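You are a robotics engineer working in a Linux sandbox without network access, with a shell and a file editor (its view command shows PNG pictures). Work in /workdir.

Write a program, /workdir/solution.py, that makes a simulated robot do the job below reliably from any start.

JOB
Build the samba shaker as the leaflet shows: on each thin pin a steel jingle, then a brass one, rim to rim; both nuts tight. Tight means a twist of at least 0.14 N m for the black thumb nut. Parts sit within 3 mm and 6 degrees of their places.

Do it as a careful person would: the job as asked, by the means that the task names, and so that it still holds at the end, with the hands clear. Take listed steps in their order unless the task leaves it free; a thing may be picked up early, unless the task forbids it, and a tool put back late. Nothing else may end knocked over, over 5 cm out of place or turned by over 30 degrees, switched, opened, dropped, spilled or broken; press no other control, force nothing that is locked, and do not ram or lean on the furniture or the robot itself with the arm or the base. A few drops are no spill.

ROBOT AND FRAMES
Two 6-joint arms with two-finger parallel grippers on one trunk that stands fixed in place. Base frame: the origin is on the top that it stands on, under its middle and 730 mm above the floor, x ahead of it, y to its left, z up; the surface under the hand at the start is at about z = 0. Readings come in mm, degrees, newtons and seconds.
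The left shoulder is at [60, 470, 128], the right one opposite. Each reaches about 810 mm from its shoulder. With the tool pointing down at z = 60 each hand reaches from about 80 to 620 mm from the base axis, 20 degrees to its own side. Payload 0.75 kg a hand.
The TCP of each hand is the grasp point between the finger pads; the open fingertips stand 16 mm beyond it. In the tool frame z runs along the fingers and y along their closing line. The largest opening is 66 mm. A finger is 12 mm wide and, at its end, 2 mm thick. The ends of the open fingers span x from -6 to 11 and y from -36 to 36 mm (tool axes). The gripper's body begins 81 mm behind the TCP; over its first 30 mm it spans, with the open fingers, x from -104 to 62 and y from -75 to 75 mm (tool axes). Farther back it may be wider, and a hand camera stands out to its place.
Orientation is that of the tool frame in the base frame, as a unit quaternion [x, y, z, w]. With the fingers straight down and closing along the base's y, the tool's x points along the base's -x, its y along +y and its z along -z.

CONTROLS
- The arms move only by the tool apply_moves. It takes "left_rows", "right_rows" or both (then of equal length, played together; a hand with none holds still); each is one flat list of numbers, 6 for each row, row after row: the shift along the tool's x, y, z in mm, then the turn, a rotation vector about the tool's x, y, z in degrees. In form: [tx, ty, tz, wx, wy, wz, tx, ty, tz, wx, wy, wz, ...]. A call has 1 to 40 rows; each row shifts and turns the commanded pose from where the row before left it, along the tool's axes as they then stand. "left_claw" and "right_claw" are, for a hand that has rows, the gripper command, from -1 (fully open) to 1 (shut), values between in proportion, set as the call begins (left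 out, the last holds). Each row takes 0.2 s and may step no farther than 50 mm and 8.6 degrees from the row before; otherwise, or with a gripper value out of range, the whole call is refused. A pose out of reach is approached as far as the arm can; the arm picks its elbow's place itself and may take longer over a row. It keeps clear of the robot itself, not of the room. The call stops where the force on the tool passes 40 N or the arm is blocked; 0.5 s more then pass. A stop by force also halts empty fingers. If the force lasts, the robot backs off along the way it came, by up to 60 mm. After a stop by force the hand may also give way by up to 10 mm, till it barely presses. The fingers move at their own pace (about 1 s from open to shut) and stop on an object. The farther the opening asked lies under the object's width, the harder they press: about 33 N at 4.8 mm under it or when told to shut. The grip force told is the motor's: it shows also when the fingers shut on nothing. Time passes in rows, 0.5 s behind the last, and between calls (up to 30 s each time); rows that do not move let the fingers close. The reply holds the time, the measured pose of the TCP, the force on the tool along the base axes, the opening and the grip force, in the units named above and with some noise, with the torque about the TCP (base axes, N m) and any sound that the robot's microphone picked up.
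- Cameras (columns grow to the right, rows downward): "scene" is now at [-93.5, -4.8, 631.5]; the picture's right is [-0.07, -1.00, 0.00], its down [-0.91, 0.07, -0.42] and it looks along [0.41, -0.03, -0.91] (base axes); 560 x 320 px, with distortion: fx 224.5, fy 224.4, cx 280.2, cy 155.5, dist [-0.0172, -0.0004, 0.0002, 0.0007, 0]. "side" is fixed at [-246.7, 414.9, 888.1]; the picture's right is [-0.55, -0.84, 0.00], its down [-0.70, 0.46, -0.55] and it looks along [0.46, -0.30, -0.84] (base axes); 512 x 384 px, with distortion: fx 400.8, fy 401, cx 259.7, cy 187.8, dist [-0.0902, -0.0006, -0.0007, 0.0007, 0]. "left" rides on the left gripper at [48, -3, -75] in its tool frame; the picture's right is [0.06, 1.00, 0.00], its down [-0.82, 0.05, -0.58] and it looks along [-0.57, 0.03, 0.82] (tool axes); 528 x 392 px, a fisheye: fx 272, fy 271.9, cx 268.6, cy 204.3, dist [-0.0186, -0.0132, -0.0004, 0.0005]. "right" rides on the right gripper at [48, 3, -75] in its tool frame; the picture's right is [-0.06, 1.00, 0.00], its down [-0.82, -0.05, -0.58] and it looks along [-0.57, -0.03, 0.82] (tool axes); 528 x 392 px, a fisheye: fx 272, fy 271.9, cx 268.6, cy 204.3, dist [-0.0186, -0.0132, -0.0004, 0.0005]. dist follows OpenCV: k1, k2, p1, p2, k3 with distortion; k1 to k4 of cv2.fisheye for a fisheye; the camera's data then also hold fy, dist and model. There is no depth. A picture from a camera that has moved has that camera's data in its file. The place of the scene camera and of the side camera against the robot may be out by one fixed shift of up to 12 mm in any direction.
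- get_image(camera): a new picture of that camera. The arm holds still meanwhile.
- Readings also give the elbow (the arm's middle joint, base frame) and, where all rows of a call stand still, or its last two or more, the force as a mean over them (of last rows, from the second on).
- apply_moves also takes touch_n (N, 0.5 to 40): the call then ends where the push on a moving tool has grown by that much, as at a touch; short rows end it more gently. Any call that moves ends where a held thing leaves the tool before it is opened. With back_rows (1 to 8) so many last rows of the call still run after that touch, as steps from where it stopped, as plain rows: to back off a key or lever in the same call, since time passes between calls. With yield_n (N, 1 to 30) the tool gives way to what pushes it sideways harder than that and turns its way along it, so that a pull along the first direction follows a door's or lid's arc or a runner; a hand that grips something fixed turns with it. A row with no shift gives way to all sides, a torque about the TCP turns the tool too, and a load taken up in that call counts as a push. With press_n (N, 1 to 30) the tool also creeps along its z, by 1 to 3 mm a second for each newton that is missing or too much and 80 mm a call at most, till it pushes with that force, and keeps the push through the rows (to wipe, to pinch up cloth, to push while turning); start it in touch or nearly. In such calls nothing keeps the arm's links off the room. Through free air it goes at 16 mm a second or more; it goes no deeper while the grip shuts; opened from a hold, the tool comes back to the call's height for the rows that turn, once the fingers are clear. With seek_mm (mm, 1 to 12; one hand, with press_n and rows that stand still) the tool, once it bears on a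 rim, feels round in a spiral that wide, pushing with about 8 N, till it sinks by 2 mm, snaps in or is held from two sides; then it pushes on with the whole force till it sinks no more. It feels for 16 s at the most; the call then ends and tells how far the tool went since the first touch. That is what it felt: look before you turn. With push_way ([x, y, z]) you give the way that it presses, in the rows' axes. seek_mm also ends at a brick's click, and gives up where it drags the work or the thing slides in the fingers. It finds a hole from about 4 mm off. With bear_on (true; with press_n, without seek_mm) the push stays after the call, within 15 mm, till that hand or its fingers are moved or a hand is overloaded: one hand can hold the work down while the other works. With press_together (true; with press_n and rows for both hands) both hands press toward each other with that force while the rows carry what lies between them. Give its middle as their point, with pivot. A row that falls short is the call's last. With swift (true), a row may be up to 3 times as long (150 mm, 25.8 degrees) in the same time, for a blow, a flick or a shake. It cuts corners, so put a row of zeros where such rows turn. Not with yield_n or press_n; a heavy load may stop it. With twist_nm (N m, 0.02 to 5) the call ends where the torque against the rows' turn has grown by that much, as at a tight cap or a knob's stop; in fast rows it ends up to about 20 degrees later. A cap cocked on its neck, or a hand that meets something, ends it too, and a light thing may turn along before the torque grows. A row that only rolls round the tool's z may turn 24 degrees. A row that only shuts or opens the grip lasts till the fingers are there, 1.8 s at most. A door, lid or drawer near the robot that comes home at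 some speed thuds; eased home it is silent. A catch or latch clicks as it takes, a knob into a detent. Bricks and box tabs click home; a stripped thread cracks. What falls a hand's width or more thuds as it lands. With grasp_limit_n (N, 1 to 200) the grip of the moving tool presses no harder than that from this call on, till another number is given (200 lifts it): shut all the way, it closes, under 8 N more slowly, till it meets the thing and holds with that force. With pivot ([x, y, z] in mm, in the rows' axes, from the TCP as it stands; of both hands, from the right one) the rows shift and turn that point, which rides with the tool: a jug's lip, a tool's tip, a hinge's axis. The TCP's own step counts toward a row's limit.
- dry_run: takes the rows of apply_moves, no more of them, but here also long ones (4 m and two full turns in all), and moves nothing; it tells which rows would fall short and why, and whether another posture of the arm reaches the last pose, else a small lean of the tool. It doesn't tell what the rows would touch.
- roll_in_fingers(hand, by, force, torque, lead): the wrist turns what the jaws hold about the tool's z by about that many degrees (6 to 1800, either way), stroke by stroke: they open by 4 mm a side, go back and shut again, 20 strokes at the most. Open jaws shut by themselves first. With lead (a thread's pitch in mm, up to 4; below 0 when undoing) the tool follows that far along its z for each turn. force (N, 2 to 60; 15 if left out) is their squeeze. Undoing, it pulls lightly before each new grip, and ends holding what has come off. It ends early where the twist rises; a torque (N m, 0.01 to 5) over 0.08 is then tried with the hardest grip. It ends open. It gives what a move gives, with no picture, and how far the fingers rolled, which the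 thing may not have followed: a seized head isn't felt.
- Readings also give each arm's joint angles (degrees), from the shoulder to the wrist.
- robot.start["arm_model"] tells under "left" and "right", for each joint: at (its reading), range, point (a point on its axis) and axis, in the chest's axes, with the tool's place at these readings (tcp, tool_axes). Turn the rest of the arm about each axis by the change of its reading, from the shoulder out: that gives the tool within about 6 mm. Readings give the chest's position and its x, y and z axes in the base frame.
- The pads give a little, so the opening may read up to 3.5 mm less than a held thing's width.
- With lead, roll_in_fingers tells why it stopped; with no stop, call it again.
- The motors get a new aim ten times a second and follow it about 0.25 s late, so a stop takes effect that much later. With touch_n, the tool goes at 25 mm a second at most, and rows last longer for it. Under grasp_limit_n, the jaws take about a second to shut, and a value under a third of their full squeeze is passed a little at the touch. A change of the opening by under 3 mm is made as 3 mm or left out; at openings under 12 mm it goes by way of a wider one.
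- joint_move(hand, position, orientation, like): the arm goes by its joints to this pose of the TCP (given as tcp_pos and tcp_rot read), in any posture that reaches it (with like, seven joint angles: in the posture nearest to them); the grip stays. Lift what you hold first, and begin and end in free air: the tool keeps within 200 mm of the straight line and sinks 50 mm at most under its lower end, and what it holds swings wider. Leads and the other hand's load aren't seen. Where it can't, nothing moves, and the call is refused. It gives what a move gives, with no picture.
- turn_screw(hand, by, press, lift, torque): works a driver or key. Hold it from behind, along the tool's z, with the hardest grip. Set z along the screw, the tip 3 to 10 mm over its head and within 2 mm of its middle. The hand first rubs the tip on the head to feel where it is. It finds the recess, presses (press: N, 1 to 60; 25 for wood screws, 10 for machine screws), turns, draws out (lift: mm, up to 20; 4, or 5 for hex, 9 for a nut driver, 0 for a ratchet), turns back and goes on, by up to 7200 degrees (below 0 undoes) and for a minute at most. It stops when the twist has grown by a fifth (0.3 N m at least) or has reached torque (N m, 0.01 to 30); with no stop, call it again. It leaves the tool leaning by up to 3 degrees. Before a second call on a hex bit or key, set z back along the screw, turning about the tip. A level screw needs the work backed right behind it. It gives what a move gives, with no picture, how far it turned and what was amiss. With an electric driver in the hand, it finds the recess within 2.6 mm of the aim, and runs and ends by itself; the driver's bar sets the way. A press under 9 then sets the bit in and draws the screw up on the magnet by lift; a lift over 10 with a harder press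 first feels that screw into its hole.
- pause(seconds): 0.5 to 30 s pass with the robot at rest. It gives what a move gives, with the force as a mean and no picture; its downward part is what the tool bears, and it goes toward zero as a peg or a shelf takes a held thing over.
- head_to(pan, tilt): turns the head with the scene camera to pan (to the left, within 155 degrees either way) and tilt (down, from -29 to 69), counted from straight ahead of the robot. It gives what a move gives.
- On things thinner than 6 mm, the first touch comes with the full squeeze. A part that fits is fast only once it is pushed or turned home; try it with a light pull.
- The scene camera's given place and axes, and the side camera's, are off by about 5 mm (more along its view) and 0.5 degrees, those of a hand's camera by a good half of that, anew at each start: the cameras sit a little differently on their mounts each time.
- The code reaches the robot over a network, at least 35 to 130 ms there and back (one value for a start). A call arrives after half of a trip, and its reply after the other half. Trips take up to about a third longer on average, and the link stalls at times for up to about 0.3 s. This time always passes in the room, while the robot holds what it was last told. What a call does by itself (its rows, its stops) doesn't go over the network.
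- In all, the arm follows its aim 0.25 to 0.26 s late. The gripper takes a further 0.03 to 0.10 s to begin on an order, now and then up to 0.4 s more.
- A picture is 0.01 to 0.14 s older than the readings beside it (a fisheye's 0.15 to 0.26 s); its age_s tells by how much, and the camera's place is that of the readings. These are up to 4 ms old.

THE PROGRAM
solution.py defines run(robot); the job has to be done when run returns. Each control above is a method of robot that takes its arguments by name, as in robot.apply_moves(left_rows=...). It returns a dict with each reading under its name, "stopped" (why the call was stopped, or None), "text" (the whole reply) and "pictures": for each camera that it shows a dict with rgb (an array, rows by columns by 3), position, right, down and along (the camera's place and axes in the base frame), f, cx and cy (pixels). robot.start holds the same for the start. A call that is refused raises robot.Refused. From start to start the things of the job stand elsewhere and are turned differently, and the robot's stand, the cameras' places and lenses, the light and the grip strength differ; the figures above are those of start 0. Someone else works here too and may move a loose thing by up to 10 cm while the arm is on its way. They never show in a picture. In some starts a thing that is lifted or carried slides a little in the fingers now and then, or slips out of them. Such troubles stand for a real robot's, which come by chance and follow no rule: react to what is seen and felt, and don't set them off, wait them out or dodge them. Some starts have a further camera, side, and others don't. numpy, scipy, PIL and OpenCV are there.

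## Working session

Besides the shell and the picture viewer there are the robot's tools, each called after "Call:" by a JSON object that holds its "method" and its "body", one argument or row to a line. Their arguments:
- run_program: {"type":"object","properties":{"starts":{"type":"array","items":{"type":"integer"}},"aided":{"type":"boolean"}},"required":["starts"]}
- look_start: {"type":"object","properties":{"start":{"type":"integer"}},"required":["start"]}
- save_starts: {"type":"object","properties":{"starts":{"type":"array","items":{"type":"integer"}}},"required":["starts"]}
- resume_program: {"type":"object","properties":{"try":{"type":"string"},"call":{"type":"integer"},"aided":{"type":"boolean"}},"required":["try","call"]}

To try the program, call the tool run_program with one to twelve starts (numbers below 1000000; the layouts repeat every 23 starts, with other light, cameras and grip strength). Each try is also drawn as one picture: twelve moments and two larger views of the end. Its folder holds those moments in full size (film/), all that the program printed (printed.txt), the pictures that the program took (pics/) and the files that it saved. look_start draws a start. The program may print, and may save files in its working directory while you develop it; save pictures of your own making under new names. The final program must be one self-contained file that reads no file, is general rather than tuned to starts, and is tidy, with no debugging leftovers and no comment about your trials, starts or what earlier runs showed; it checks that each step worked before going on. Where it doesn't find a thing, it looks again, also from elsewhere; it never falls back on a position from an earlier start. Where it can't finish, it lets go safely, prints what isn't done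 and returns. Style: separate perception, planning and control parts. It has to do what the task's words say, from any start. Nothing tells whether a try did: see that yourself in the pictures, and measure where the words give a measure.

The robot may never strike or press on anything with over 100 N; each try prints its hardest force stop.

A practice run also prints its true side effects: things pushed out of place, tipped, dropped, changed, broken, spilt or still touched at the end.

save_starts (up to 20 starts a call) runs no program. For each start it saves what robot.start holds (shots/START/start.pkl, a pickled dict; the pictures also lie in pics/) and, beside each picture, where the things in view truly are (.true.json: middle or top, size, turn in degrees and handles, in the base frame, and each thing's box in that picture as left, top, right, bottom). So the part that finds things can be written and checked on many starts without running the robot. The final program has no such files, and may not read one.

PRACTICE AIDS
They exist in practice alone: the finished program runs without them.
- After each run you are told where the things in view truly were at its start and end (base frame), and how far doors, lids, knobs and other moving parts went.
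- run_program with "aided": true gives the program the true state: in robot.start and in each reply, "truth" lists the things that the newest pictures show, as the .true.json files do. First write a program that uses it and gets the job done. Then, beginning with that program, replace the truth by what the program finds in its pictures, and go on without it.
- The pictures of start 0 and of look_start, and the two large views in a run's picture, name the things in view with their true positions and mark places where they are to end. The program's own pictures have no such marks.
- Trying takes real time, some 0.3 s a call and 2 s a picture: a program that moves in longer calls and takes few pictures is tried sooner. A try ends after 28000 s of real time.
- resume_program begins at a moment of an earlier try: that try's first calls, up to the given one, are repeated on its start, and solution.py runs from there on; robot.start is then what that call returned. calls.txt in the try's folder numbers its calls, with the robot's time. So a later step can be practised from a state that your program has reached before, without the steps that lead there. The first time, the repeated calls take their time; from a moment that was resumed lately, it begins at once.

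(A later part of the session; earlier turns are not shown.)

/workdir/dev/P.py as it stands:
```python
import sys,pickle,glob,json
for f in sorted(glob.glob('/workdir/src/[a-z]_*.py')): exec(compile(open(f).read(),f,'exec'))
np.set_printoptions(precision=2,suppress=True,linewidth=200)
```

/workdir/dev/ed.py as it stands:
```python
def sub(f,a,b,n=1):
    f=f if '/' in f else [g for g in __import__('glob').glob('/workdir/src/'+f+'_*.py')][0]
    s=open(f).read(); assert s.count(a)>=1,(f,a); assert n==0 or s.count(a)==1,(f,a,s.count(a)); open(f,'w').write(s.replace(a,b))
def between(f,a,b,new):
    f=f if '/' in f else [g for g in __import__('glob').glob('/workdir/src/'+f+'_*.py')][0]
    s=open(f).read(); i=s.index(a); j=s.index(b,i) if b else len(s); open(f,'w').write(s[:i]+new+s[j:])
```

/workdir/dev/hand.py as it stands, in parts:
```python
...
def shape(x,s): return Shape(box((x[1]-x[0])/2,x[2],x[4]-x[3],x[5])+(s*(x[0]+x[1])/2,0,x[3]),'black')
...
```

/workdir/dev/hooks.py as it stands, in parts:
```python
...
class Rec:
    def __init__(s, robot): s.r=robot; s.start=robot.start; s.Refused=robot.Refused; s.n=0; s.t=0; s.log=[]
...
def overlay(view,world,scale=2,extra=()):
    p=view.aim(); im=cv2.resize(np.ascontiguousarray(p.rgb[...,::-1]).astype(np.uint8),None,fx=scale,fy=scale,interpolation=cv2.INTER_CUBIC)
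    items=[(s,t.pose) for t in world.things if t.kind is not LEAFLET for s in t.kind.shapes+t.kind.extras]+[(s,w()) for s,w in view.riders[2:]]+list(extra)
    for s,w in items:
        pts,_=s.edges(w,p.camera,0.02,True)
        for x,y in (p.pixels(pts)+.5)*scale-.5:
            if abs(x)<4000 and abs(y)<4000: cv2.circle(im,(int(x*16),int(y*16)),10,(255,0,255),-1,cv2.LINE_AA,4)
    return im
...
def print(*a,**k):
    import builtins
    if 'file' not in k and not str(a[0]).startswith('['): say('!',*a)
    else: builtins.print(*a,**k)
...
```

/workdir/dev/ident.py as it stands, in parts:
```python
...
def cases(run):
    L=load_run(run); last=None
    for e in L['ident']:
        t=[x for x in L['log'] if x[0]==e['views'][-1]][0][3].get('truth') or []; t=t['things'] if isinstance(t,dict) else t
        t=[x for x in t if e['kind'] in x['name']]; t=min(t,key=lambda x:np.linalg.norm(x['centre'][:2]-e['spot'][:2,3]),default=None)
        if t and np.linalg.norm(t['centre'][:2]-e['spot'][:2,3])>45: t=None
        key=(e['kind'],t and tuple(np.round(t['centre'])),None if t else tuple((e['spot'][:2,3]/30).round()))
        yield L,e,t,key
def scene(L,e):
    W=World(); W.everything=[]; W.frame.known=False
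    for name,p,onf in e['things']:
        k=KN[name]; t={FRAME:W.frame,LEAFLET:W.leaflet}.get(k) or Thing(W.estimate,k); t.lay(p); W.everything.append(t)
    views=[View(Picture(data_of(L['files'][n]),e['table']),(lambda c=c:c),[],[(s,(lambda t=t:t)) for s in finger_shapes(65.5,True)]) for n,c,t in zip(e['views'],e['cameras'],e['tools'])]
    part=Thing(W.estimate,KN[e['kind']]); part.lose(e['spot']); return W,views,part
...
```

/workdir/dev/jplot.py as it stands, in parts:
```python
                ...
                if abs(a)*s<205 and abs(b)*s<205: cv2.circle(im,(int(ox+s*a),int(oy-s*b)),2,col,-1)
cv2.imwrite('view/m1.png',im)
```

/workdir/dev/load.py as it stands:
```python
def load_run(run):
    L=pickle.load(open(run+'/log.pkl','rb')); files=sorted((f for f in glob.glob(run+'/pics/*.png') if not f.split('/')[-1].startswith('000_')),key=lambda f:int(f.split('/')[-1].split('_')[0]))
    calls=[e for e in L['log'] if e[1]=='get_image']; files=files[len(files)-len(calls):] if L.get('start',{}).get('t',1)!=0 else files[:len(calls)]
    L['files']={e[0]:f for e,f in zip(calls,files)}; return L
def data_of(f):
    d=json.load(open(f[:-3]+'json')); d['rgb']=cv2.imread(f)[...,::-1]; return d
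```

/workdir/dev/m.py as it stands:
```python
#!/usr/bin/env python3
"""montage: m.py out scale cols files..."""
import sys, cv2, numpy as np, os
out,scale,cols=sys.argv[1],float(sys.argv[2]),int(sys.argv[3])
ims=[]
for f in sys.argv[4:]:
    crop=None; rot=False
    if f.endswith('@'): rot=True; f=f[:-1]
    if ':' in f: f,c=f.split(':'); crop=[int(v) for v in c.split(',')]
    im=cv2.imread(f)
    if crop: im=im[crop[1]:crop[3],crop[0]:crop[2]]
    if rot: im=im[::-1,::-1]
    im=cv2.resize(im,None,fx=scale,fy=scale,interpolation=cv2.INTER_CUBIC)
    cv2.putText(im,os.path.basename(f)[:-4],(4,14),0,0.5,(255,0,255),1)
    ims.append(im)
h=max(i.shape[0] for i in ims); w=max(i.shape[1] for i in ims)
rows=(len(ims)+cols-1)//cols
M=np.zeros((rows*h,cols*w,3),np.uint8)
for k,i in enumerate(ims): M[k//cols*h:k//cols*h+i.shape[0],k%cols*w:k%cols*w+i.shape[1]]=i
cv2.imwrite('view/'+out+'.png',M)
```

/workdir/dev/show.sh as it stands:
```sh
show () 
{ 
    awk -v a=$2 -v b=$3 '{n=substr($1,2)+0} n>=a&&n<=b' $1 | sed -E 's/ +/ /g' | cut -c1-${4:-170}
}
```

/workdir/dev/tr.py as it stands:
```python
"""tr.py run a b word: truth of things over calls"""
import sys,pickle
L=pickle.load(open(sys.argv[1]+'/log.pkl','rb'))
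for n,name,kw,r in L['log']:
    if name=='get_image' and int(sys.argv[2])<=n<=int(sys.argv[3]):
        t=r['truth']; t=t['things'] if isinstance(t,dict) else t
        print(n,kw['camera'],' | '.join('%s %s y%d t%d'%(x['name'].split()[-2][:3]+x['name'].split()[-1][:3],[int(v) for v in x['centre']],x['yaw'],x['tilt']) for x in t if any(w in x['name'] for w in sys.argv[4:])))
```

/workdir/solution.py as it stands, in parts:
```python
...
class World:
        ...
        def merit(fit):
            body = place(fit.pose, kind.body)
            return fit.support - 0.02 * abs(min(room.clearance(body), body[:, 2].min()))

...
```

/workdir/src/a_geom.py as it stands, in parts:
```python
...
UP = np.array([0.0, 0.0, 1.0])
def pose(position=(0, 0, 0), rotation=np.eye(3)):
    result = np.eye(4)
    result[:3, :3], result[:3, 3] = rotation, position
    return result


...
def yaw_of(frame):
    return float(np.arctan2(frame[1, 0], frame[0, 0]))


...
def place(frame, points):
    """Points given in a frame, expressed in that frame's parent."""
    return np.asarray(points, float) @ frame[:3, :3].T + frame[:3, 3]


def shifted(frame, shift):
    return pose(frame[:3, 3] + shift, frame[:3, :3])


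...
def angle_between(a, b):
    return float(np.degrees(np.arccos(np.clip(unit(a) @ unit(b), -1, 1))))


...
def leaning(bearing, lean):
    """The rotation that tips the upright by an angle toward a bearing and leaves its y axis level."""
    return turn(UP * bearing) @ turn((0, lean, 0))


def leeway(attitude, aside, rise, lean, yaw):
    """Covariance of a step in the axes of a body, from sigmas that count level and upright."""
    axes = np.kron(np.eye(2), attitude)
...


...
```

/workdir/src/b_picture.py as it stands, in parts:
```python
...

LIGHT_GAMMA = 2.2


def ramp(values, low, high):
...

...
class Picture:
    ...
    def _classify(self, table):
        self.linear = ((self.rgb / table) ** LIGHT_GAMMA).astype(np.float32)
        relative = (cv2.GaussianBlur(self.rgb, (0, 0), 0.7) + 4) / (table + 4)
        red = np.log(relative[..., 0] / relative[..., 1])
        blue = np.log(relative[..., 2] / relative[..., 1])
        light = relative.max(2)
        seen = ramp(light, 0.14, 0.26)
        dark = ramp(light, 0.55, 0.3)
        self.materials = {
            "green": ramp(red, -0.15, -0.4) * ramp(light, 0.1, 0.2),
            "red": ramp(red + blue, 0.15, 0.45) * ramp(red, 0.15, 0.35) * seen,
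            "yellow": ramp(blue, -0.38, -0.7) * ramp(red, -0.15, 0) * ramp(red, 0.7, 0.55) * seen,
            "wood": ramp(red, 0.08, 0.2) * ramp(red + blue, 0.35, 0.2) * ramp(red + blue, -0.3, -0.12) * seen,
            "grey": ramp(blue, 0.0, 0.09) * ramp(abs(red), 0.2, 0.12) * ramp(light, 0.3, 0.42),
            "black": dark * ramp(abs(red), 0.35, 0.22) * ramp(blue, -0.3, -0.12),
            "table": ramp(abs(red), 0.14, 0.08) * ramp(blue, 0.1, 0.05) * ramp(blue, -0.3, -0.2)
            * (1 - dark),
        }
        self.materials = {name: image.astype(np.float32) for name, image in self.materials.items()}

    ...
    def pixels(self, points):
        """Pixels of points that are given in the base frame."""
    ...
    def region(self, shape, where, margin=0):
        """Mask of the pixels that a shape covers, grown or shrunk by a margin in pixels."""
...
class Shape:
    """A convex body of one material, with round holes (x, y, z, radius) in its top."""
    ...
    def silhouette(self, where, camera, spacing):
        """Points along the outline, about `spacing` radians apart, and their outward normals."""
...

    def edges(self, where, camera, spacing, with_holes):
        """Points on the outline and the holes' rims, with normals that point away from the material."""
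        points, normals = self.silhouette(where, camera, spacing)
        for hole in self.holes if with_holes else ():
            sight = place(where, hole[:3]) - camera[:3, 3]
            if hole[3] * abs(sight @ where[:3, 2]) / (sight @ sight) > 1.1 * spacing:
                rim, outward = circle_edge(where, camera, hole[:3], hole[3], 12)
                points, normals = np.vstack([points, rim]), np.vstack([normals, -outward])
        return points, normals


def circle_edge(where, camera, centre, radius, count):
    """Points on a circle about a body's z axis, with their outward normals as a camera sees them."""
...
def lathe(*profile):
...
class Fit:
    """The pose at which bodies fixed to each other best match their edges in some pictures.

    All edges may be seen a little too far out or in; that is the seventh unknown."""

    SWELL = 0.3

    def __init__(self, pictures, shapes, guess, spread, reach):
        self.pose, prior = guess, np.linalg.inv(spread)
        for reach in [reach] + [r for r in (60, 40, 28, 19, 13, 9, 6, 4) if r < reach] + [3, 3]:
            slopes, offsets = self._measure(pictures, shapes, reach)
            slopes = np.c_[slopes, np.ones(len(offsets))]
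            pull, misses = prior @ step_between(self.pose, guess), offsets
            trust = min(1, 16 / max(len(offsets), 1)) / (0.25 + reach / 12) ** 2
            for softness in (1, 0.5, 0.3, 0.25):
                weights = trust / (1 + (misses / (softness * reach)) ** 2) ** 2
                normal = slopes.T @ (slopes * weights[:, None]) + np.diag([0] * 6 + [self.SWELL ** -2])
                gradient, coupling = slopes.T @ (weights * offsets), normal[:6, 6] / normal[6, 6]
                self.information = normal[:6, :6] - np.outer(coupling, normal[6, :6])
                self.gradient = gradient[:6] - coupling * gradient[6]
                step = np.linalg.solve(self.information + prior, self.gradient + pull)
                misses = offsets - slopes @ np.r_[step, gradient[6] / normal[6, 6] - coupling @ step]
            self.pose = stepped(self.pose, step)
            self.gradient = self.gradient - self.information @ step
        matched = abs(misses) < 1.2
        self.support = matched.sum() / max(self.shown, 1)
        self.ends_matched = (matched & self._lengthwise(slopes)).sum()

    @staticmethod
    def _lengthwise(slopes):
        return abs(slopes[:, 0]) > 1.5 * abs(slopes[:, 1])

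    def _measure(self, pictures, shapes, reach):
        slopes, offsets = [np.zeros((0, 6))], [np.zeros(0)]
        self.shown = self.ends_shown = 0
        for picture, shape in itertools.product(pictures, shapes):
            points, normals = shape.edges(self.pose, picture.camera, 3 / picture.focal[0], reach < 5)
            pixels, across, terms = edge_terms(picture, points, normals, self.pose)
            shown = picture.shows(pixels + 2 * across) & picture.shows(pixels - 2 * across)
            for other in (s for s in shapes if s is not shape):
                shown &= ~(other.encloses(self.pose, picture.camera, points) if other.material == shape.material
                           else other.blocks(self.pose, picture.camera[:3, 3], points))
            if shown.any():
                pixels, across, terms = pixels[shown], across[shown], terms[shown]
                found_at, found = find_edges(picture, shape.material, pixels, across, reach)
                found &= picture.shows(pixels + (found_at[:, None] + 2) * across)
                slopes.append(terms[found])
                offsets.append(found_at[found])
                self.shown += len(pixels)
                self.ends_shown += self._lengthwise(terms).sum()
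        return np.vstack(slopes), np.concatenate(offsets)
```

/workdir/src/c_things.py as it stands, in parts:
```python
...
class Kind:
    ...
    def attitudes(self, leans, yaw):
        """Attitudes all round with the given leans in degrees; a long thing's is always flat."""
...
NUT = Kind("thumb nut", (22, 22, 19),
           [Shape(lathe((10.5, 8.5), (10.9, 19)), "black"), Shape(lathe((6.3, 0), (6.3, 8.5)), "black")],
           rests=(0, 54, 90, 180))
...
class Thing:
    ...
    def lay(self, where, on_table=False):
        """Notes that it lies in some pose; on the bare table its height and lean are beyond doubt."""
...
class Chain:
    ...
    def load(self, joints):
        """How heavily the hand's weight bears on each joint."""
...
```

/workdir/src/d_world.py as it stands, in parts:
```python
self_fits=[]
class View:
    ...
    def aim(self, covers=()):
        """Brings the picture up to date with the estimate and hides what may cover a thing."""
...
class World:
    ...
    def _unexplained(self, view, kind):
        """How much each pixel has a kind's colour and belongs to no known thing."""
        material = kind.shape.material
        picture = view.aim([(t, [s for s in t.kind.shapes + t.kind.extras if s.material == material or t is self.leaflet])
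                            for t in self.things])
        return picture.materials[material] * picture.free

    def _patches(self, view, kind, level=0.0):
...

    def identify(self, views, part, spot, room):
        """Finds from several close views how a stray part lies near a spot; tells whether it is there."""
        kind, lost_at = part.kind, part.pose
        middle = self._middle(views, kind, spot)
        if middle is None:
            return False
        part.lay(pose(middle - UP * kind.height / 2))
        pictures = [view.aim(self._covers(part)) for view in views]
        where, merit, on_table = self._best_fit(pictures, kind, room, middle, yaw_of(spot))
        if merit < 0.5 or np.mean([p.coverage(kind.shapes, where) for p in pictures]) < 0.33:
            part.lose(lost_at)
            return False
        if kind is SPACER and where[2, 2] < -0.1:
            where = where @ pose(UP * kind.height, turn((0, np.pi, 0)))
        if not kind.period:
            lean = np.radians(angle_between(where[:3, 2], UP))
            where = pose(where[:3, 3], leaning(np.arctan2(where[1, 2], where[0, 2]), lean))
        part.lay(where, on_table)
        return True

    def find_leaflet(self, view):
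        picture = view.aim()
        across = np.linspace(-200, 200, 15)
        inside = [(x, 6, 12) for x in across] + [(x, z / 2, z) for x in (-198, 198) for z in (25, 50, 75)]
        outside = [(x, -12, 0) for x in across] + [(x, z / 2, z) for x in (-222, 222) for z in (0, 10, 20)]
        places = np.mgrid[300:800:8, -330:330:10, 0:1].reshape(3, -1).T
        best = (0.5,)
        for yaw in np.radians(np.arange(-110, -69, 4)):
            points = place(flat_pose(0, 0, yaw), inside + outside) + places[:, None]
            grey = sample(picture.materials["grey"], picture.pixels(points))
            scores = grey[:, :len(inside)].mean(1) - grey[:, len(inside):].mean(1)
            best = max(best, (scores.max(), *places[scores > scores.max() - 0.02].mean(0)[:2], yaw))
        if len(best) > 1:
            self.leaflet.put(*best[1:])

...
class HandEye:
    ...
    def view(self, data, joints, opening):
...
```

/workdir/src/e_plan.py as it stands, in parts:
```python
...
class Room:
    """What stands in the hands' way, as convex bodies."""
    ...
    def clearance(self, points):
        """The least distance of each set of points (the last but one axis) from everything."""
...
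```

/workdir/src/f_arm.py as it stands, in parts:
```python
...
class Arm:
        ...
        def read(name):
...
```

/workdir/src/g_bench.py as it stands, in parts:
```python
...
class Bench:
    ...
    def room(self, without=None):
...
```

```bash
cd /workdir && cat > dev/q5.py <<'E'
import sys; sys.argv=['x','none']
exec(open('dev/ident.py').read())
rows=[]
for run,ns in (('023_start3',(1664,2109,1231)),('023_start11',(889,1269,1524)),('023_start2',(596,666))):
    for L,e,t,key in cases('runs/'+run):
        if e['n'] in ns:
            W,views,part=scene(L,e); W.identify(views,part,e['spot'],Room(W.things)); ims=[]
            for v in views:
                p=v.aim(); rel=(cv2.GaussianBlur(p.rgb,(0,0),0.7)+4)/(p.table+4); blue=np.log(rel[...,2]/rel[...,1]); light=rel.max(2)
                x,y=np.clip(p.pixels(place(part.pose,UP*10)).astype(int),40,[488,352]); s=np.s_[y-40:y+40,x-40:x+40]
                g=lambda a:np.repeat(np.clip(a[s]*255,0,255)[...,None],3,2)
                ims+=[p.rgb[s][...,::-1],g(p.materials['black']),g(.5+blue*2.5)]
                ins=p.region(NUT.shape,part.pose,-2); out=p.region(NUT.shape,part.pose,6)&~p.region(NUT.shape,part.pose,3)&~p.region(NUT.shapes[1],part.pose,3); out&=light<.55
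                print(run,e['n'],'in L',np.percentile(light[ins],[10,50,90]),'B',np.percentile(blue[ins],[10,50,90]),'| out',out.sum(),*((np.percentile(light[out],[10,50]),np.percentile(blue[out],[10,50,90])) if out.sum()>5 else ()))
            rows.append(np.hstack(ims))
cv2.imwrite('view/m1.png',cv2.resize(np.vstack(rows),None,fx=1.7,fy=1.7))
E
OMP_NUM_THREADS=1 python3 dev/q5.py
```

```text
023_start3 1231 in L [0.23 0.27 0.43] B [0.09 0.14 0.16] | out 0
023_start3 1231 in L [0.2  0.26 0.39] B [0.05 0.12 0.15] | out 10 [0.51 0.53] [-0.04 -0.03 -0.03]
023_start3 1231 in L [0.17 0.24 0.41] B [0.   0.12 0.15] | out 33 [0.46 0.52] [-0.04 -0.03 -0.02]
023_start3 1664 in L [0.17 0.22 0.26] B [-0.02  0.07  0.11] | out 279 [0.29 0.35] [-0.11 -0.09 -0.02]
023_start3 1664 in L [0.12 0.18 0.25] B [0.01 0.07 0.11] | out 308 [0.31 0.38] [-0.09 -0.06 -0.03]
023_start3 1664 in L [0.14 0.19 0.25] B [0.03 0.09 0.13] | out 183 [0.23 0.3 ] [-0.1  -0.06 -0.03]
023_start3 2109 in L [0.26 0.52 0.57] B [0.02 0.15 0.16] | out 15 [0.53 0.54] [-0.03 -0.02 -0.01]
023_start3 2109 in L [0.23 0.31 0.35] B [0.03 0.15 0.16] | out 0
023_start3 2109 in L [0.21 0.29 0.3 ] B [0.04 0.14 0.16] | out 0
023_start11 889 in L [0.25 0.28 0.35] B [0.04 0.08 0.13] | out 0
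023_start11 889 in L [0.24 0.31 0.4 ] B [0.02 0.1  0.14] | out 0
023_start11 889 in L [0.2  0.28 0.38] B [0.   0.07 0.14] | out 33 [0.5  0.53] [-0.05 -0.03 -0.03]
023_start11 1269 in L [0.2  0.43 0.55] B [-0.21  0.14  0.16] | out 31 [0.46 0.48] [-0.96 -0.75 -0.53]
023_start11 1269 in L [0.22 0.34 0.38] B [-0.19  0.16  0.17] | out 136 [0.46 0.48] [-1.05 -1.   -0.85]
023_start11 1269 in L [0.19 0.29 0.3 ] B [-0.23  0.15  0.17] | out 0
023_start11 1524 in L [0.23 0.47 0.51] B [0.03 0.15 0.16] | out 22 [0.51 0.53] [-0.03 -0.02 -0.02]
023_start11 1524 in L [0.21 0.29 0.32] B [0.03 0.14 0.16] | out 0
023_start11 1524 in L [0.22 0.29 0.3 ] B [0.05 0.14 0.16] | out 0
023_start2 596 in L [0.22 0.29 0.41] B [-0.01  0.13  0.16] | out 0
023_start2 596 in L [0.23 0.29 0.48] B [0.11 0.15 0.17] | out 0
023_start2 596 in L [0.17 0.25 0.41] B [0.03 0.13 0.16] | out 115 [0.45 0.49] [-0.06 -0.04 -0.03]
023_start2 666 in L [0.22 0.28 0.3 ] B [0.02 0.13 0.17] | out 0
023_start2 666 in L [0.2  0.27 0.31] B [0.01 0.13 0.16] | out 0
023_start2 666 in L [0.23 0.54 0.59] B [0.04 0.14 0.15] | out 92 [0.48 0.5 ] [-0.05 -0.04 -0.01][ WARN:0@27.955] global loadsave.cpp:1063 imwrite_ Unsupported depth image for selected encoder is fallbacked to CV_8U.
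```

View /workdir/view/m1.png

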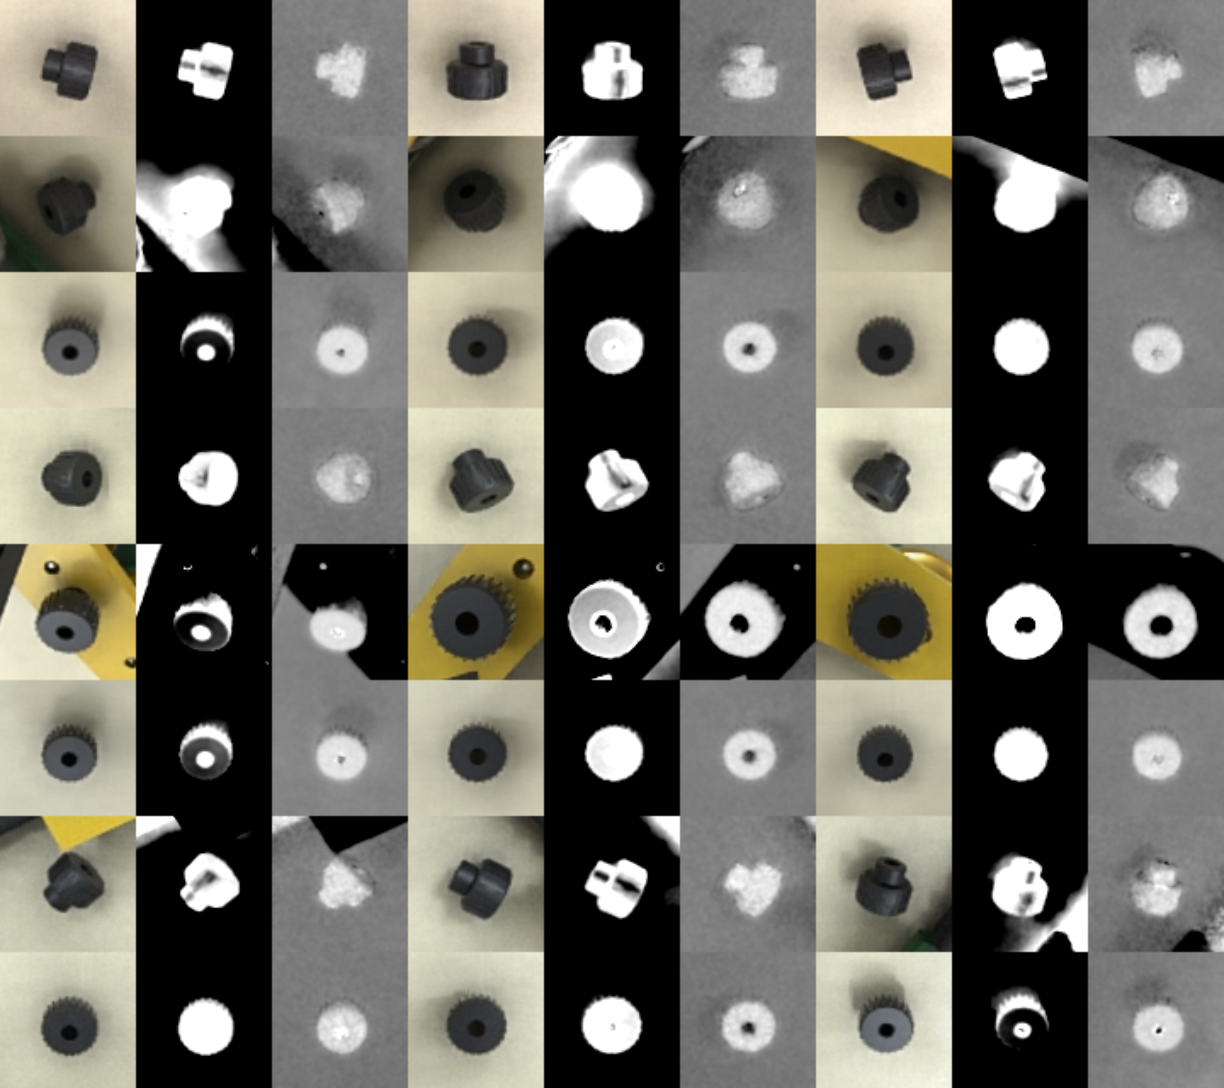

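```bash
cd /workdir && cat > /tmp/e2.py <<'E'
exec(open('dev/ed.py').read())
sub('b','''        dark = ramp(light, 0.55, 0.3)
''','''        dark = ramp(light, 0.55, 0.3)
        neutral = ramp(abs(red), 0.35, 0.22) * ramp(blue, -0.3, -0.12)
''')
sub('b','''            "black": dark * ramp(abs(red), 0.35, 0.22) * ramp(blue, -0.3, -0.12),
''','''            "black": dark * neutral,
            "charcoal": ramp(light - 0.38 * ramp(blue, -0.04, 0.12), 0.36, 0.2) * neutral,
''')
sub('b','''LIGHT_GAMMA = 2.2
''','''LIGHT_GAMMA = 2.2
GREYS = ("grey", "black", "charcoal")
''')
sub('c','''[Shape(lathe((10.5, 8.5), (10.9, 19)), "black"), Shape(lathe((6.3, 0), (6.3, 8.5)), "black")]''','''[Shape(lathe((10.5, 8.5), (10.9, 19)), "charcoal"), Shape(lathe((6.3, 0), (6.3, 8.5)), "charcoal")]''')
between('d','        material = kind.shape.material\n','        return picture.materials[material]','''        material = kind.shape.material
        alike = GREYS if material in GREYS else (material,)
        picture = view.aim([(t, [s for s in t.kind.shapes + t.kind.extras if s.material in alike or t is self.leaflet])
                            for t in self.things])
''')
sub('b','''    def edges(self, where, camera, spacing, with_holes):
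        """Points on the outline and the holes' rims, with normals that point away from the material."""
        points, normals = self.silhouette(where, camera, spacing)
        for hole in self.holes if with_holes else ():
            sight = place(where, hole[:3]) - camera[:3, 3]
            if hole[3] * abs(sight @ where[:3, 2]) / (sight @ sight) > 1.1 * spacing:
                rim, outward = circle_edge(where, camera, hole[:3], hole[3], 12)
''','''    def edges(self, where, camera, spacing, per_hole):
        """Points on the outline and the holes' rims, with normals that point away from the material."""
        points, normals = self.silhouette(where, camera, spacing)
        for hole in self.holes if per_hole else ():
            sight = place(where, hole[:3]) - camera[:3, 3]
            if hole[3] * abs(sight @ where[:3, 2]) / (sight @ sight) > 13 * spacing / min(per_hole, 16):
                rim, outward = circle_edge(where, camera, hole[:3], hole[3], per_hole)
''')
sub('b','''    All edges may be seen a little too far out or in; that is the seventh unknown."""''','''    All edges may be seen a little too far out or in; that is the seventh unknown.
    `per_hole` is how many points, and so how much weight, the rim of a hole gets."""''')
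sub('b','def __init__(self, pictures, shapes, guess, spread, reach):','def __init__(self, pictures, shapes, guess, spread, reach, per_hole=12):')
sub('b','slopes, offsets = self._measure(pictures, shapes, reach)','slopes, offsets = self._measure(pictures, shapes, reach, per_hole * (reach < 5))')
sub('b','def _measure(self, pictures, shapes, reach):','def _measure(self, pictures, shapes, reach, per_hole):')
sub('b','3 / picture.focal[0], reach < 5)','3 / picture.focal[0], per_hole)')
between('d','    @staticmethod\n    def _best_fit','    def identify(','''    @staticmethod
    def _best_fit(pictures, kind, room, middle, yaw):
        """The pose near a middle that best explains the pictures, with its merit.

        Leans of rest are preferred, and a pose is marked down as far as it floats or cuts into something."""
        options = []
        for leans, freedom, bonus in (((0, 40, 90, 140, 180), 0.3, 0), (kind.rests, 0.001, 0.08)):
            for attitude in kind.attitudes(leans, yaw):
                guess = pose(middle - attitude @ UP * kind.height / 2, attitude)
                fit = Fit(pictures, kind.shapes, guess, leeway(attitude, 8, 8, freedom, 0.3), 19, 12 if kind.period else 36)
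                body = place(fit.pose, kind.body)
                gap = min(room.clearance(body), body[:, 2].min())
                options.append((fit.pose, fit.support + bonus - 0.025 * max(0, min(gap - 1.5, 6), -gap - 1.5)))
                self_fits.append((options[-1][1], fit))
        return max(options, key=lambda option: option[1])

''')
sub('d','''        where, merit, on_table = self._best_fit(pictures, kind, room, middle, yaw_of(spot))
        if merit < 0.5 or''','''        where, merit = self._best_fit(pictures, kind, room, middle, yaw_of(spot))
        if merit < 0.47 or''')
between('d','        if not kind.period:\n            lean = np.radians(angle','    def find_leaflet','''        lean, height = angle_between(where[:3, 2], UP), place(where, kind.body)[:, 2].min()
        if not kind.period:
            where = pose(where[:3, 3], leaning(np.arctan2(where[1, 2], where[0, 2]), np.radians(lean)))
        on_table = height < 5 and min(abs(lean - rest) for rest in kind.rests) < 2
        part.lay(shifted(where, -UP * height * on_table), on_table)
        return True

''')
sub('dev/hooks.py','s.edges(w,p.camera,0.02,True)','s.edges(w,p.camera,0.02,16)')
E
python3 /tmp/e2.py; export OMP_NUM_THREADS=1 OPENBLAS_NUM_THREADS=1; (python3 dev/ident.py '*' runs/023_start11 runs/023_start2 > /tmp/o1 2>&1 & python3 dev/ident.py '*' runs/023_start3 > /tmp/o2 2>&1; wait); cat /tmp/o1 /tmp/o2 | grep -v space; grep -l "survey" dev/*.py
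```

```text
t11 98 steel True [-1.  1. -1.] lean 21/22 | 0.70/0.70@21 0.58/0.55@0 0.49/0.52@157 1s
t11 249 brass True  lean 37/None | 0.81/0.81@37 0.53/0.53@143 0.31/0.25@0 1s
t11 318 brass True [1. 0. 1.] lean 43/45 | 0.82/0.85@43 0.72/0.78@141 0.27/0.51@34 1s
t11 388 brass True [ 0.  1. -0.] lean 0/0 | 0.97/0.89@0 0.53/0.53@180 0.29/0.33@122 1s
t11 825 rail True [-1.  1.  0.] lean 0/0 | 0.81/0.73@0 0s
t11 889 thumb True [ 1. -0.  1.] lean 54/54 | 1.02/0.94@54 0.66/0.58@54 0.65/0.57@90 2s
t11 1033 thumb True [ 1.  3. -0.] lean 90/90 | 1.01/0.93@90 0.63/0.58@54 0.62/0.54@54 2s
t11 1103 thumb True [ 2.  2. -0.] lean 0/0 | 1.02/0.94@0 0.85/0.85@23 0.83/0.83@20 2s
t11 1269 thumb True [-1.  1. -1.] lean 0/0 | 0.78/0.71@0 0.59/0.61@138 0.59/0.61@24 2s
t11 1359 thumb True [ 0.  2. -0.] lean 90/90 | 1.00/0.92@90 0.64/0.56@54 0.58/0.55@54 2s
t11 1395 thumb False  lean 0/None |  0s
t11 1411 thumb True [ 0. -0. -0.] lean 90/90 | 1.00/0.92@90 0.62/0.54@54 0.60/0.52@90 2s
t11 1445 thumb True [-1.  0. -0.] lean 90/90 | 1.07/0.99@90 0.69/0.64@0 0.69/0.69@36 2s
t11 1474 thumb True [-1. -1. -0.] lean 90/90 | 0.96/0.88@90 0.64/0.56@90 0.59/0.51@54 2s
t11 1524 thumb True [-1.  0. -0.] lean 0/0 | 1.04/0.96@0 0.89/0.96@180 0.87/0.87@23 2s
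rt2 64 steel True [-0.  2. -1.] lean 20/20 | 0.83/0.86@20 0.54/0.46@0 0.44/0.51@159 1s
rt2 220 brass True [-2.  2. -0.] lean 20/22 | 0.78/0.78@20 0.51/0.58@162 0.26/0.45@17 1s
rt2 596 thumb True [-1.  2. -0.] lean 90/90 | 1.00/0.92@90 0.64/0.56@54 0.58/0.56@0 2s
rt2 628 thumb True [-1.  2. -0.] lean 90/90 | 1.04/0.96@90 0.64/0.64@134 0.63/0.55@54 2s
rt2 666 thumb True [-2.  3. -0.] lean 0/0 | 1.01/0.93@0 0.85/0.92@180 0.74/0.66@54 2s
rt2 819 thumb True [-0.  3.  1.] lean 54/54 | 1.08/1.00@54 0.83/0.77@0 0.70/0.78@167 2s
rt3 63 steel True [-2.  1. -0.] lean 180/180 | 0.69/0.61@180 0.51/0.45@0 0.33/0.33@64 1s
rt3 93 steel True [-2.  1. -0.] lean 180/180 | 0.69/0.61@180 0.45/0.40@0 0.32/0.33@63 1s
rt3 138 steel True [-3.  0. -0.] lean 0/0 | 0.99/0.91@0 0.56/0.58@171 0.16/0.19@57 1s
rt3 200 steel False  lean 0/16 | 0.47/0.68@13 0.33/0.32@180 0.29/0.32@74 1s
rt3 269 steel True [-4. -0. -0.] lean 0/0 | 0.97/0.89@0 0.64/0.64@166 0.29/0.34@70 1s
rt3 361 brass True [-1.  2. -0.] lean 11/14 | 0.69/0.69@11 0.44/0.46@166 0.13/0.50@143 1s
rt3 415 brass True [-1.  2. -1.] lean 180/177 | 0.87/0.79@180 0.55/0.47@0 0.50/0.59@150 1s
rt3 445 brass True [-2.  1. -0.] lean 180/180 | 1.07/0.99@180 0.65/0.66@0 0.22/0.36@131 1s
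rt3 474 brass True [-40.  13. -13.] lean 0/39 | 0.78/0.70@0 0.32/0.33@180 0.09/0.38@158 1s
rt3 506 brass True [-0.  2.  0.] lean 0/0 | 0.83/0.75@0 0.38/0.39@180 0.15/0.36@23 1s
rt3 575 brass True [-1.  2. -0.] lean 180/180 | 0.98/0.90@180 0.63/0.58@0 0.21/0.36@128 1s
rt3 1137 rail True [-2.  0.  0.] lean 0/0 | 0.74/0.66@0 0s
rt3 1211 thumb False  lean 0/None |  0s
rt3 1220 thumb False  lean 0/None |  0s
rt3 1231 thumb True [ 0.  0. -0.] lean 90/90 | 0.94/0.86@90 0.62/0.62@54 0.58/0.50@54 2s
rt3 1270 thumb True [-0.  1. -0.] lean 90/90 | 1.04/0.97@90 0.61/0.55@54 0.61/0.60@0 2s
rt3 1455 thumb True [-1.  1. -0.] lean 0/0 | 1.04/0.96@0 0.91/0.98@180 0.87/0.88@25 2s
rt3 1664 thumb True [-2.  1.  1.] lean 54/54 | 0.92/0.84@54 0.65/0.62@0 0.64/0.64@144 2s
rt3 1673 thumb True [-2.  1.  1.] lean 54/54 | 0.89/0.81@54 0.71/0.69@0 0.70/0.71@157 2s
rt3 1684 thumb False  lean 0/None |  0s
rt3 1693 thumb False  lean 0/None |  0s
rt3 1702 thumb False  lean 0/None |  0s
rt3 1721 thumb False  lean 0/None | 0.14/0.20@180 0.04/0.18@90 0.02/0.25@71 2s
rt3 1751 thumb True  lean 44/None | 0.75/0.76@44 0.67/0.67@138 0.58/0.58@33 2s
rt3 1827 thumb False  lean 0/None | 0.15/0.17@139 0.11/0.11@90 0.10/0.13@90 2s
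rt3 1846 thumb False  lean 0/None | 0.06/0.20@90 0.04/0.26@76 -0.01/0.22@90 2s
rt3 2023 thumb False  lean 0/None | 0.08/0.00@0 0.08/0.00@54 0.08/0.00@54 2s
rt3 2080 thumb True [-3.  1. -0.] lean 0/0 | 0.99/0.94@0 0.86/0.92@180 0.74/0.79@159 2s
rt3 2109 thumb True [-2.  0. -0.] lean 0/0 | 0.99/0.94@0 0.88/0.93@180 0.74/0.78@159 2s
rt3 2263 thumb True [-4. -1. -0.] lean 0/0 | 1.05/0.97@0 0.89/0.96@180 0.79/0.79@21 2s
dev/t2.py
dev/t3.py
dev/t4.py
dev/t5.py
```

```bash
cd /workdir && cat dev/t5.py; python3 dev/m.py m1 1 1 runs/023_start3/i0200.jpg runs/023_start3/i1751.jpg; python3 dev/tr.py runs/023_start3 198 201 steel brass board frame
```

```text
exec(open('dev/P.py').read())
import time
class R: pass
for i in range(12):
    L=pickle.load(open(f'runs/007_start{i}/log.pkl','rb')); d=[e for e in L if e.get('c')=='scene'][0]['r']['pictures']['scene']
    r=R(); r.start=L[0]['r']; j=Job(r); j.world.survey(j.world.fixed_view('scene',d)); out=[]; t0=time.time()
    for seat in j.seats:
        s=''
        for _ in range(2):
            tr,part=j.plan(seat)
            if tr.cost==np.inf: s+='XXX'; break
            s+='%s%.0f(%.0f)'%(tr.arm.side[0],np.degrees(tr.tilt),tr.cost)
            if tr.target[2,3]<1: part.put(*tr.target[:2,3],yaw_of(tr.target)); s+='>'
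            else: part.put(seat.along,0,level=seat.level,parent=j.world.frame); break
        out.append(s)
    print(i,'%.0fs'%(time.time()-t0),' '.join(out))
200 left shafra [265, 1, 32] y-90 t0 | stejin [398, 157, 4] y-19 t180 | stejin [423, 170, 9] y-82 t16 | stejin [264, -94, 16] y178 t0 | stejin [416, 224, 28] y-94 t0 | brajin [328, -175, 23] y-88 t0 | brajin [406, -173, 23] y-88 t0 | brajin [331, -253, 23] y-88 t0 | brajin [409, -250, 23] y-88 t0 | pegboa [384, 269, 16] y-98 t0
```

View /workdir/view/m1.png

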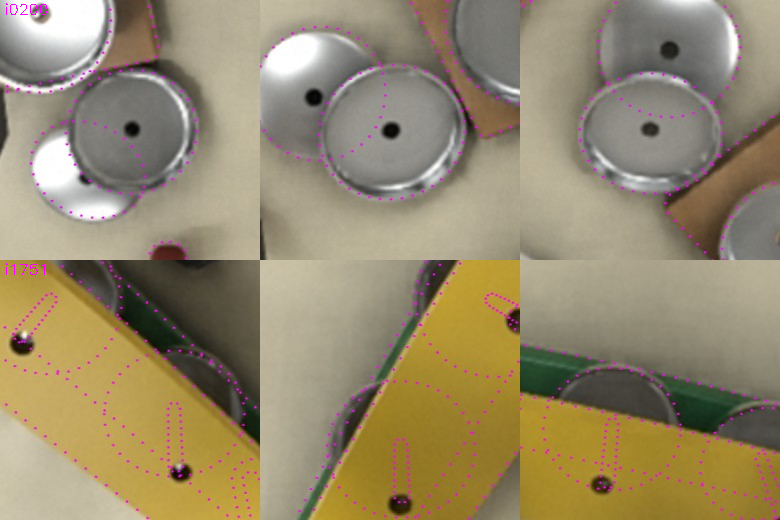

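```bash
cd /workdir && . dev/show.sh; show runs/023_start11/log.txt 1392 1402 150; show runs/023_start3/log.txt 2010 2030 150; cat > dev/q6.py <<'E'
exec(open('dev/P.py').read())
for run,n in (('023_start11',1396),('023_start3',2024)):
    L=pickle.load(open(f'runs/{run}/log.pkl','rb'))
    for e in L['log']:
        if n-3<=e[0]<=n+1: print(e[0],e[1],list(e[2]),e[3].get('left_joint angles'),e[3].get('right_joint angles'),e[3].get('left_tcp_pos'),e[3].get('right_tcp_pos'))
E
python3 dev/q6.py
```

```text
[1392] look left z 107 peg 0.98 | peg 0.92 | fra 0.92 [-0.1 -0.8 0. ] | rai 0.78 [0. 0.3 0.3]
[1395] look left z 106 peg 0.91 | fra 0.96 [-0. -1.1 -0.1] | rai 0.61 [-0.3 -0. 0.7]
[1395] ! IDENT thumb nut False [254.1 246.6 0. ] lean 3 | | truth [141, 28, 11] tilt 90 yaw 16
[1397] ! Trying again: row 1 steps farther than a row can; nothing moved
[1398] opening 37.7 -> 37.8
[1401] overview missing ['thumb nut']
[1402] overview missing ['thumb nut']
[2012] look left z 275 peg 0.98 | fra 0.77 [ 0.6 -0.2 -0.6] | rai 0.98 [-0.1 1.4 0.5]
[2017] look right z 107 peg 1.00 
[2020] look right z 106 
[2023] look right z 105 peg 0.87 | fra 0.71 [ 0.3 0. -0. ]
[2023] ! IDENT thumb nut False [ 159.3 -457. 0. ] lean 63 | -0.09/0.00@90 -0.09/0.00@90 -0.11/0.00@40 | truth [253, -136, 57] tilt 0 yaw -136
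[2025] ! Trying again: row 1 steps farther than a row can; nothing moved
[2026] opening 66 -> 65.4
[2029] overview missing ['spacer', 'thumb nut']
[2030] overview missing ['spacer', 'thumb nut']
1393 apply_moves ['left_rows', 'left_claw'] [53.8, -7.0, 0.0, 122.1, 2.4, 64.0, 76.9] [95.4, 57.1, 0.0, 14.0, -36.4, 93.5, -114.3] [229.5, 225.2, 106.0] [120.0, 146.9, 182.3]
1394 pause ['seconds'] [53.8, -7.0, 0.0, 122.1, 2.5, 64.0, 77.1] [95.4, 57.1, 0.0, 14.0, -36.4, 93.5, -114.3] [229.4, 225.1, 106.1] [120.0, 146.9, 182.3]
1395 get_image ['camera'] None None None None
1396 apply_moves ['left_rows'] [-35.3, -24.2, 0.0, 106.9, 2.2, 96.1, -2.8] [95.4, 57.2, 0.0, 13.9, -36.4, 93.5, -114.3] [255.1, 598.3, 264.4] [120.3, 147.0, 182.0]
2021 apply_moves ['right_rows', 'right_claw'] [65.8, 42.8, 0.0, 13.3, 7.4, 122.2, -99.4] [-0.7, -26.8, 0.0, 140.1, -2.3, 66.3, -80.5] [245.7, 3.3, 276.3] [255.1, -479.4, 104.2]
2022 pause ['seconds'] [65.8, 42.9, 0.0, 13.3, 7.5, 122.2, -99.4] [-0.7, -26.8, 0.0, 140.1, -2.3, 66.3, -80.5] [245.7, 3.3, 276.3] [255.2, -479.4, 104.3]
2023 get_image ['camera'] None None None None
2024 apply_moves ['right_rows'] [65.8, 42.9, 0.0, 13.1, 7.5, 122.2, -99.4] [-33.3, -24.8, 0.0, 108.4, -2.0, 95.8, 3.3] [245.6, 3.1, 276.3] [247.1, -601.2, 259.2]
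```

```bash
cd /workdir && . dev/show.sh; show runs/023_start11/log.txt 1359 1390 150;  cat > dev/q6.py <<'E'
exec(open('dev/P.py').read())
for run,a,b in (('023_start11',1376,1400),('023_start3',2010,2016)):
    L=pickle.load(open(f'runs/{run}/log.pkl','rb'))
    for e in L['log']:
        if a<=e[0]<=b and e[1] not in('pause','get_image'): print(e[0],e[1],[(k[0],len(v)//6) for k,v in e[2].items() if 'rows' in k],e[3].get('right_joint angles'),e[3].get('left_tcp_pos'),e[3].get('right_tcp_pos'),e[3].get('stopped'),[l for l in e[3]['text'].split('\n') if not l.startswith(('left_','right_','chest','head pan','t:'))][:2])
E
python3 dev/q6.py | cut -c1-260
```

```text
[1359] look right z 109 peg!!! 0.52 | peg 0.74 | fra 0.81 [ 0.1 0.2 -0.4] | rai!!! 0.62 [0.3 0. 0.2] | spa 0.58 [-0.7 0.1 0.6]
[1359] ! IDENT thumb nut True [414.4 -39.7 9.9] lean 88 | 0.73/0.74@88 0.45/0.57@11 0.45/0.56@44 | truth [414, -42, 11] tilt 90 yaw 139
[1359] PLAN t=1964 thumb nut at +135 mm along the frame cost 23.8 right tilt -40 from [420.4 -32.4 9.6] head 165 120 to [294.8 154.6 57.4] via [120. 1
[1362] look right z 100 peg 0.75 | peg 0.94 | fra!!! 0.37 [ 0.6 -0.1 -0.4] | rai!!! 0.34 [-0.2 -0.1 -0.3]
[1362] measure thu 0.92 [-0.9 -1.1 1.6]
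[1365] look right z 43 peg!!! 0.44 | peg 1.00 | fra 0.55 [ 0.4 -0.3 -1. ] | rai 0.68 [-0.2 0.1 -0. ] | spa!!! 0.42 [-0.4 -0.1 -0. ]
[1365] measure thu 0.85 [-0.2 -0.3 -0.6]
[1373] settle False 7 [0.4 0.1 1.3] rot [1.3 1.4 1.2]
[1374] opening 0 -> 20.7
[1377] look right z 107 hold 0.76/0.78 [-5.5 -0.2 24.6] tilt [39.9 1.3] peg 0.67 | peg 0.97 | fra!!! 0.38 [-0.1 -0.1 0.1] | rai!!! 0.26 [-0.1 0.1 0.1]
[1380] look right z 108 hold 0.88/0.85 [-5.6 -0.3 24.5] tilt [39.8 1.3] peg 1.00 | fra 0.99 [0.2 0.3 0.2] | rai 0.58 [-0.1 -0. 0.5] | spa 1.00 [1. 0.8
[1382] dip [ 1.8 10.8 151.4] rot [ 3.1 1.4 -0.9] F [ 2.1 -9. -1.5]
[1383] SOUND ['heard: thud']
[1383] opening 30 -> 29.7
[1386] overview missing ['thumb nut']
[1389] look left z 105 peg 0.97 | fra 0.82 [-0.2 -1. 0.3] | rai 0.91 [-0.3 0.1 0.1]
1378 apply_moves [('r', 35)] [95.5, 49.5, 0.0, 43.8, -38.0, 77.9, -101.9] [256.9, 599.3, 267.3] [122.1, 137.8, 104.6] None ["right hand out of reach, approached as far as the arm can: row 35 (row 35: the arm would meet the robot's body; short by 3.0 mm and 1.0
1381 apply_moves [('r', 7)] [95.5, 49.7, 0.0, 43.4, -38.2, 78.2, -102.0] [256.9, 599.3, 267.3] [122.9, 138.1, 104.7] None ["right hand out of reach, approached as far as the arm can: row 1 (row 1: the arm would meet the robot's body; short by 14.0 mm and 1.0 d
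1382 apply_moves [('r', 2)] [95.7, 54.5, 0.0, 21.8, -36.6, 89.4, -111.9] [256.9, 599.3, 267.4] [117.8, 149.0, 169.4] None ["right joints allow a turn about the tool's z of: [280.0, -60.0]"]
1383 apply_moves [('r', 1)] [95.7, 54.9, 0.0, 22.4, -36.5, 89.2, -111.7] [256.9, 599.3, 267.4] [117.7, 149.2, 161.7] None ["right joints allow a turn about the tool's z of: [280.0, -60.0]", 'heard: thud']
1384 apply_moves [('r', 40)] [95.6, 56.5, 0.0, 15.5, -36.4, 92.8, -114.1] [256.9, 599.3, 267.4] [118.8, 147.1, 181.4] None ['right hand out of reach, approached as far as the arm can: row 1 (row 1: the arm is stretched; short by 17.0 mm and 2.0 degrees)', "rig
1385 apply_moves [('r', 1)] [95.5, 56.5, 0.0, 15.5, -36.4, 92.9, -114.1] [256.9, 599.3, 267.4] [119.0, 147.0, 181.4] None ['right hand out of reach, approached as far as the arm can: row 1 (row 1: the arm is stretched; short by 16.0 mm and 6.0 degrees)', "righ
1387 apply_moves [('l', 26)] [95.5, 57.0, 0.0, 14.2, -36.4, 93.4, -114.3] [274.1, 265.4, 106.0] [119.4, 146.8, 182.2] None ["left joints allow a turn about the tool's z of: [90.0, -250.0]"]
1390 apply_moves [('l', 15)] [95.5, 57.0, 0.0, 14.1, -36.4, 93.4, -114.3] [249.8, 245.1, 107.1] [119.7, 146.9, 182.2] None ["left joints allow a turn about the tool's z of: [170.0, -170.0]"]
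1393 apply_moves [('l', 15)] [95.4, 57.1, 0.0, 14.0, -36.4, 93.5, -114.3] [229.5, 225.2, 106.0] [120.0, 146.9, 182.3] None ["left joints allow a turn about the tool's z of: [250.0, -90.0]"]
1396 apply_moves [('l', 27)] [95.4, 57.2, 0.0, 13.9, -36.4, 93.5, -114.3] [255.1, 598.3, 264.4] [120.3, 147.0, 182.0] None ["left joints allow a turn about the tool's z of: [170.0, -170.0]"]
1398 apply_moves [('r', 1)] [95.4, 57.1, 0.0, 14.1, -36.3, 93.4, -114.3] [254.5, 598.2, 265.5] [120.2, 147.0, 181.8] None ["right joints allow a turn about the tool's z of: [290.0, -60.0]"]
1399 joint_move [] [96.0, 56.9, 0.0, 14.5, -36.9, 93.3, -114.0] [254.5, 598.2, 265.6] [116.1, 147.2, 182.7] None []
1400 apply_moves [('r', 39)] [-34.0, -23.8, 0.0, 107.9, -0.3, 98.2, 0.1] [254.6, 598.6, 266.6] [244.7, -596.2, 257.7] None ["right joints allow a turn about the tool's z of: [170.0, -170.0]"]
2010 apply_moves [('l', 16)] [-33.8, -24.6, 0.0, 107.8, -1.9, 95.8, 2.5] [244.9, 3.8, 276.1] [248.0, -603.7, 261.6] None ['left hand out of reach, approached as far as the arm can: row 14 (row 14: joint 5 at its end (1 is at the shoulder); short by 11.0 mm and
2013 apply_moves [('l', 40)] [-33.8, -24.6, 0.0, 107.8, -1.9, 95.8, 2.5] [245.7, 1.9, 272.6] [248.0, -603.7, 261.6] None ['left hand out of reach, approached as far as the arm can: row 1 (row 1: joint 5 at its end (1 is at the shoulder); short by 25.0 mm and 6
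2014 apply_moves [('l', 1)] [-33.8, -24.6, 0.0, 107.8, -1.9, 95.8, 2.5] [246.5, 2.5, 271.1] [248.0, -603.7, 261.6] None ['left hand out of reach, approached as far as the arm can: row 1 (row 1: the arm is stretched; short by 16.0 mm and 5.0 degrees)', "left jo
2015 apply_moves [('r', 22)] [17.3, -27.5, 0.0, 140.4, -2.4, 66.4, 86.3] [245.8, 3.5, 276.1] [247.1, -420.2, 105.5] None ["right joints allow a turn about the tool's z of: [80.0, -260.0]"]
```

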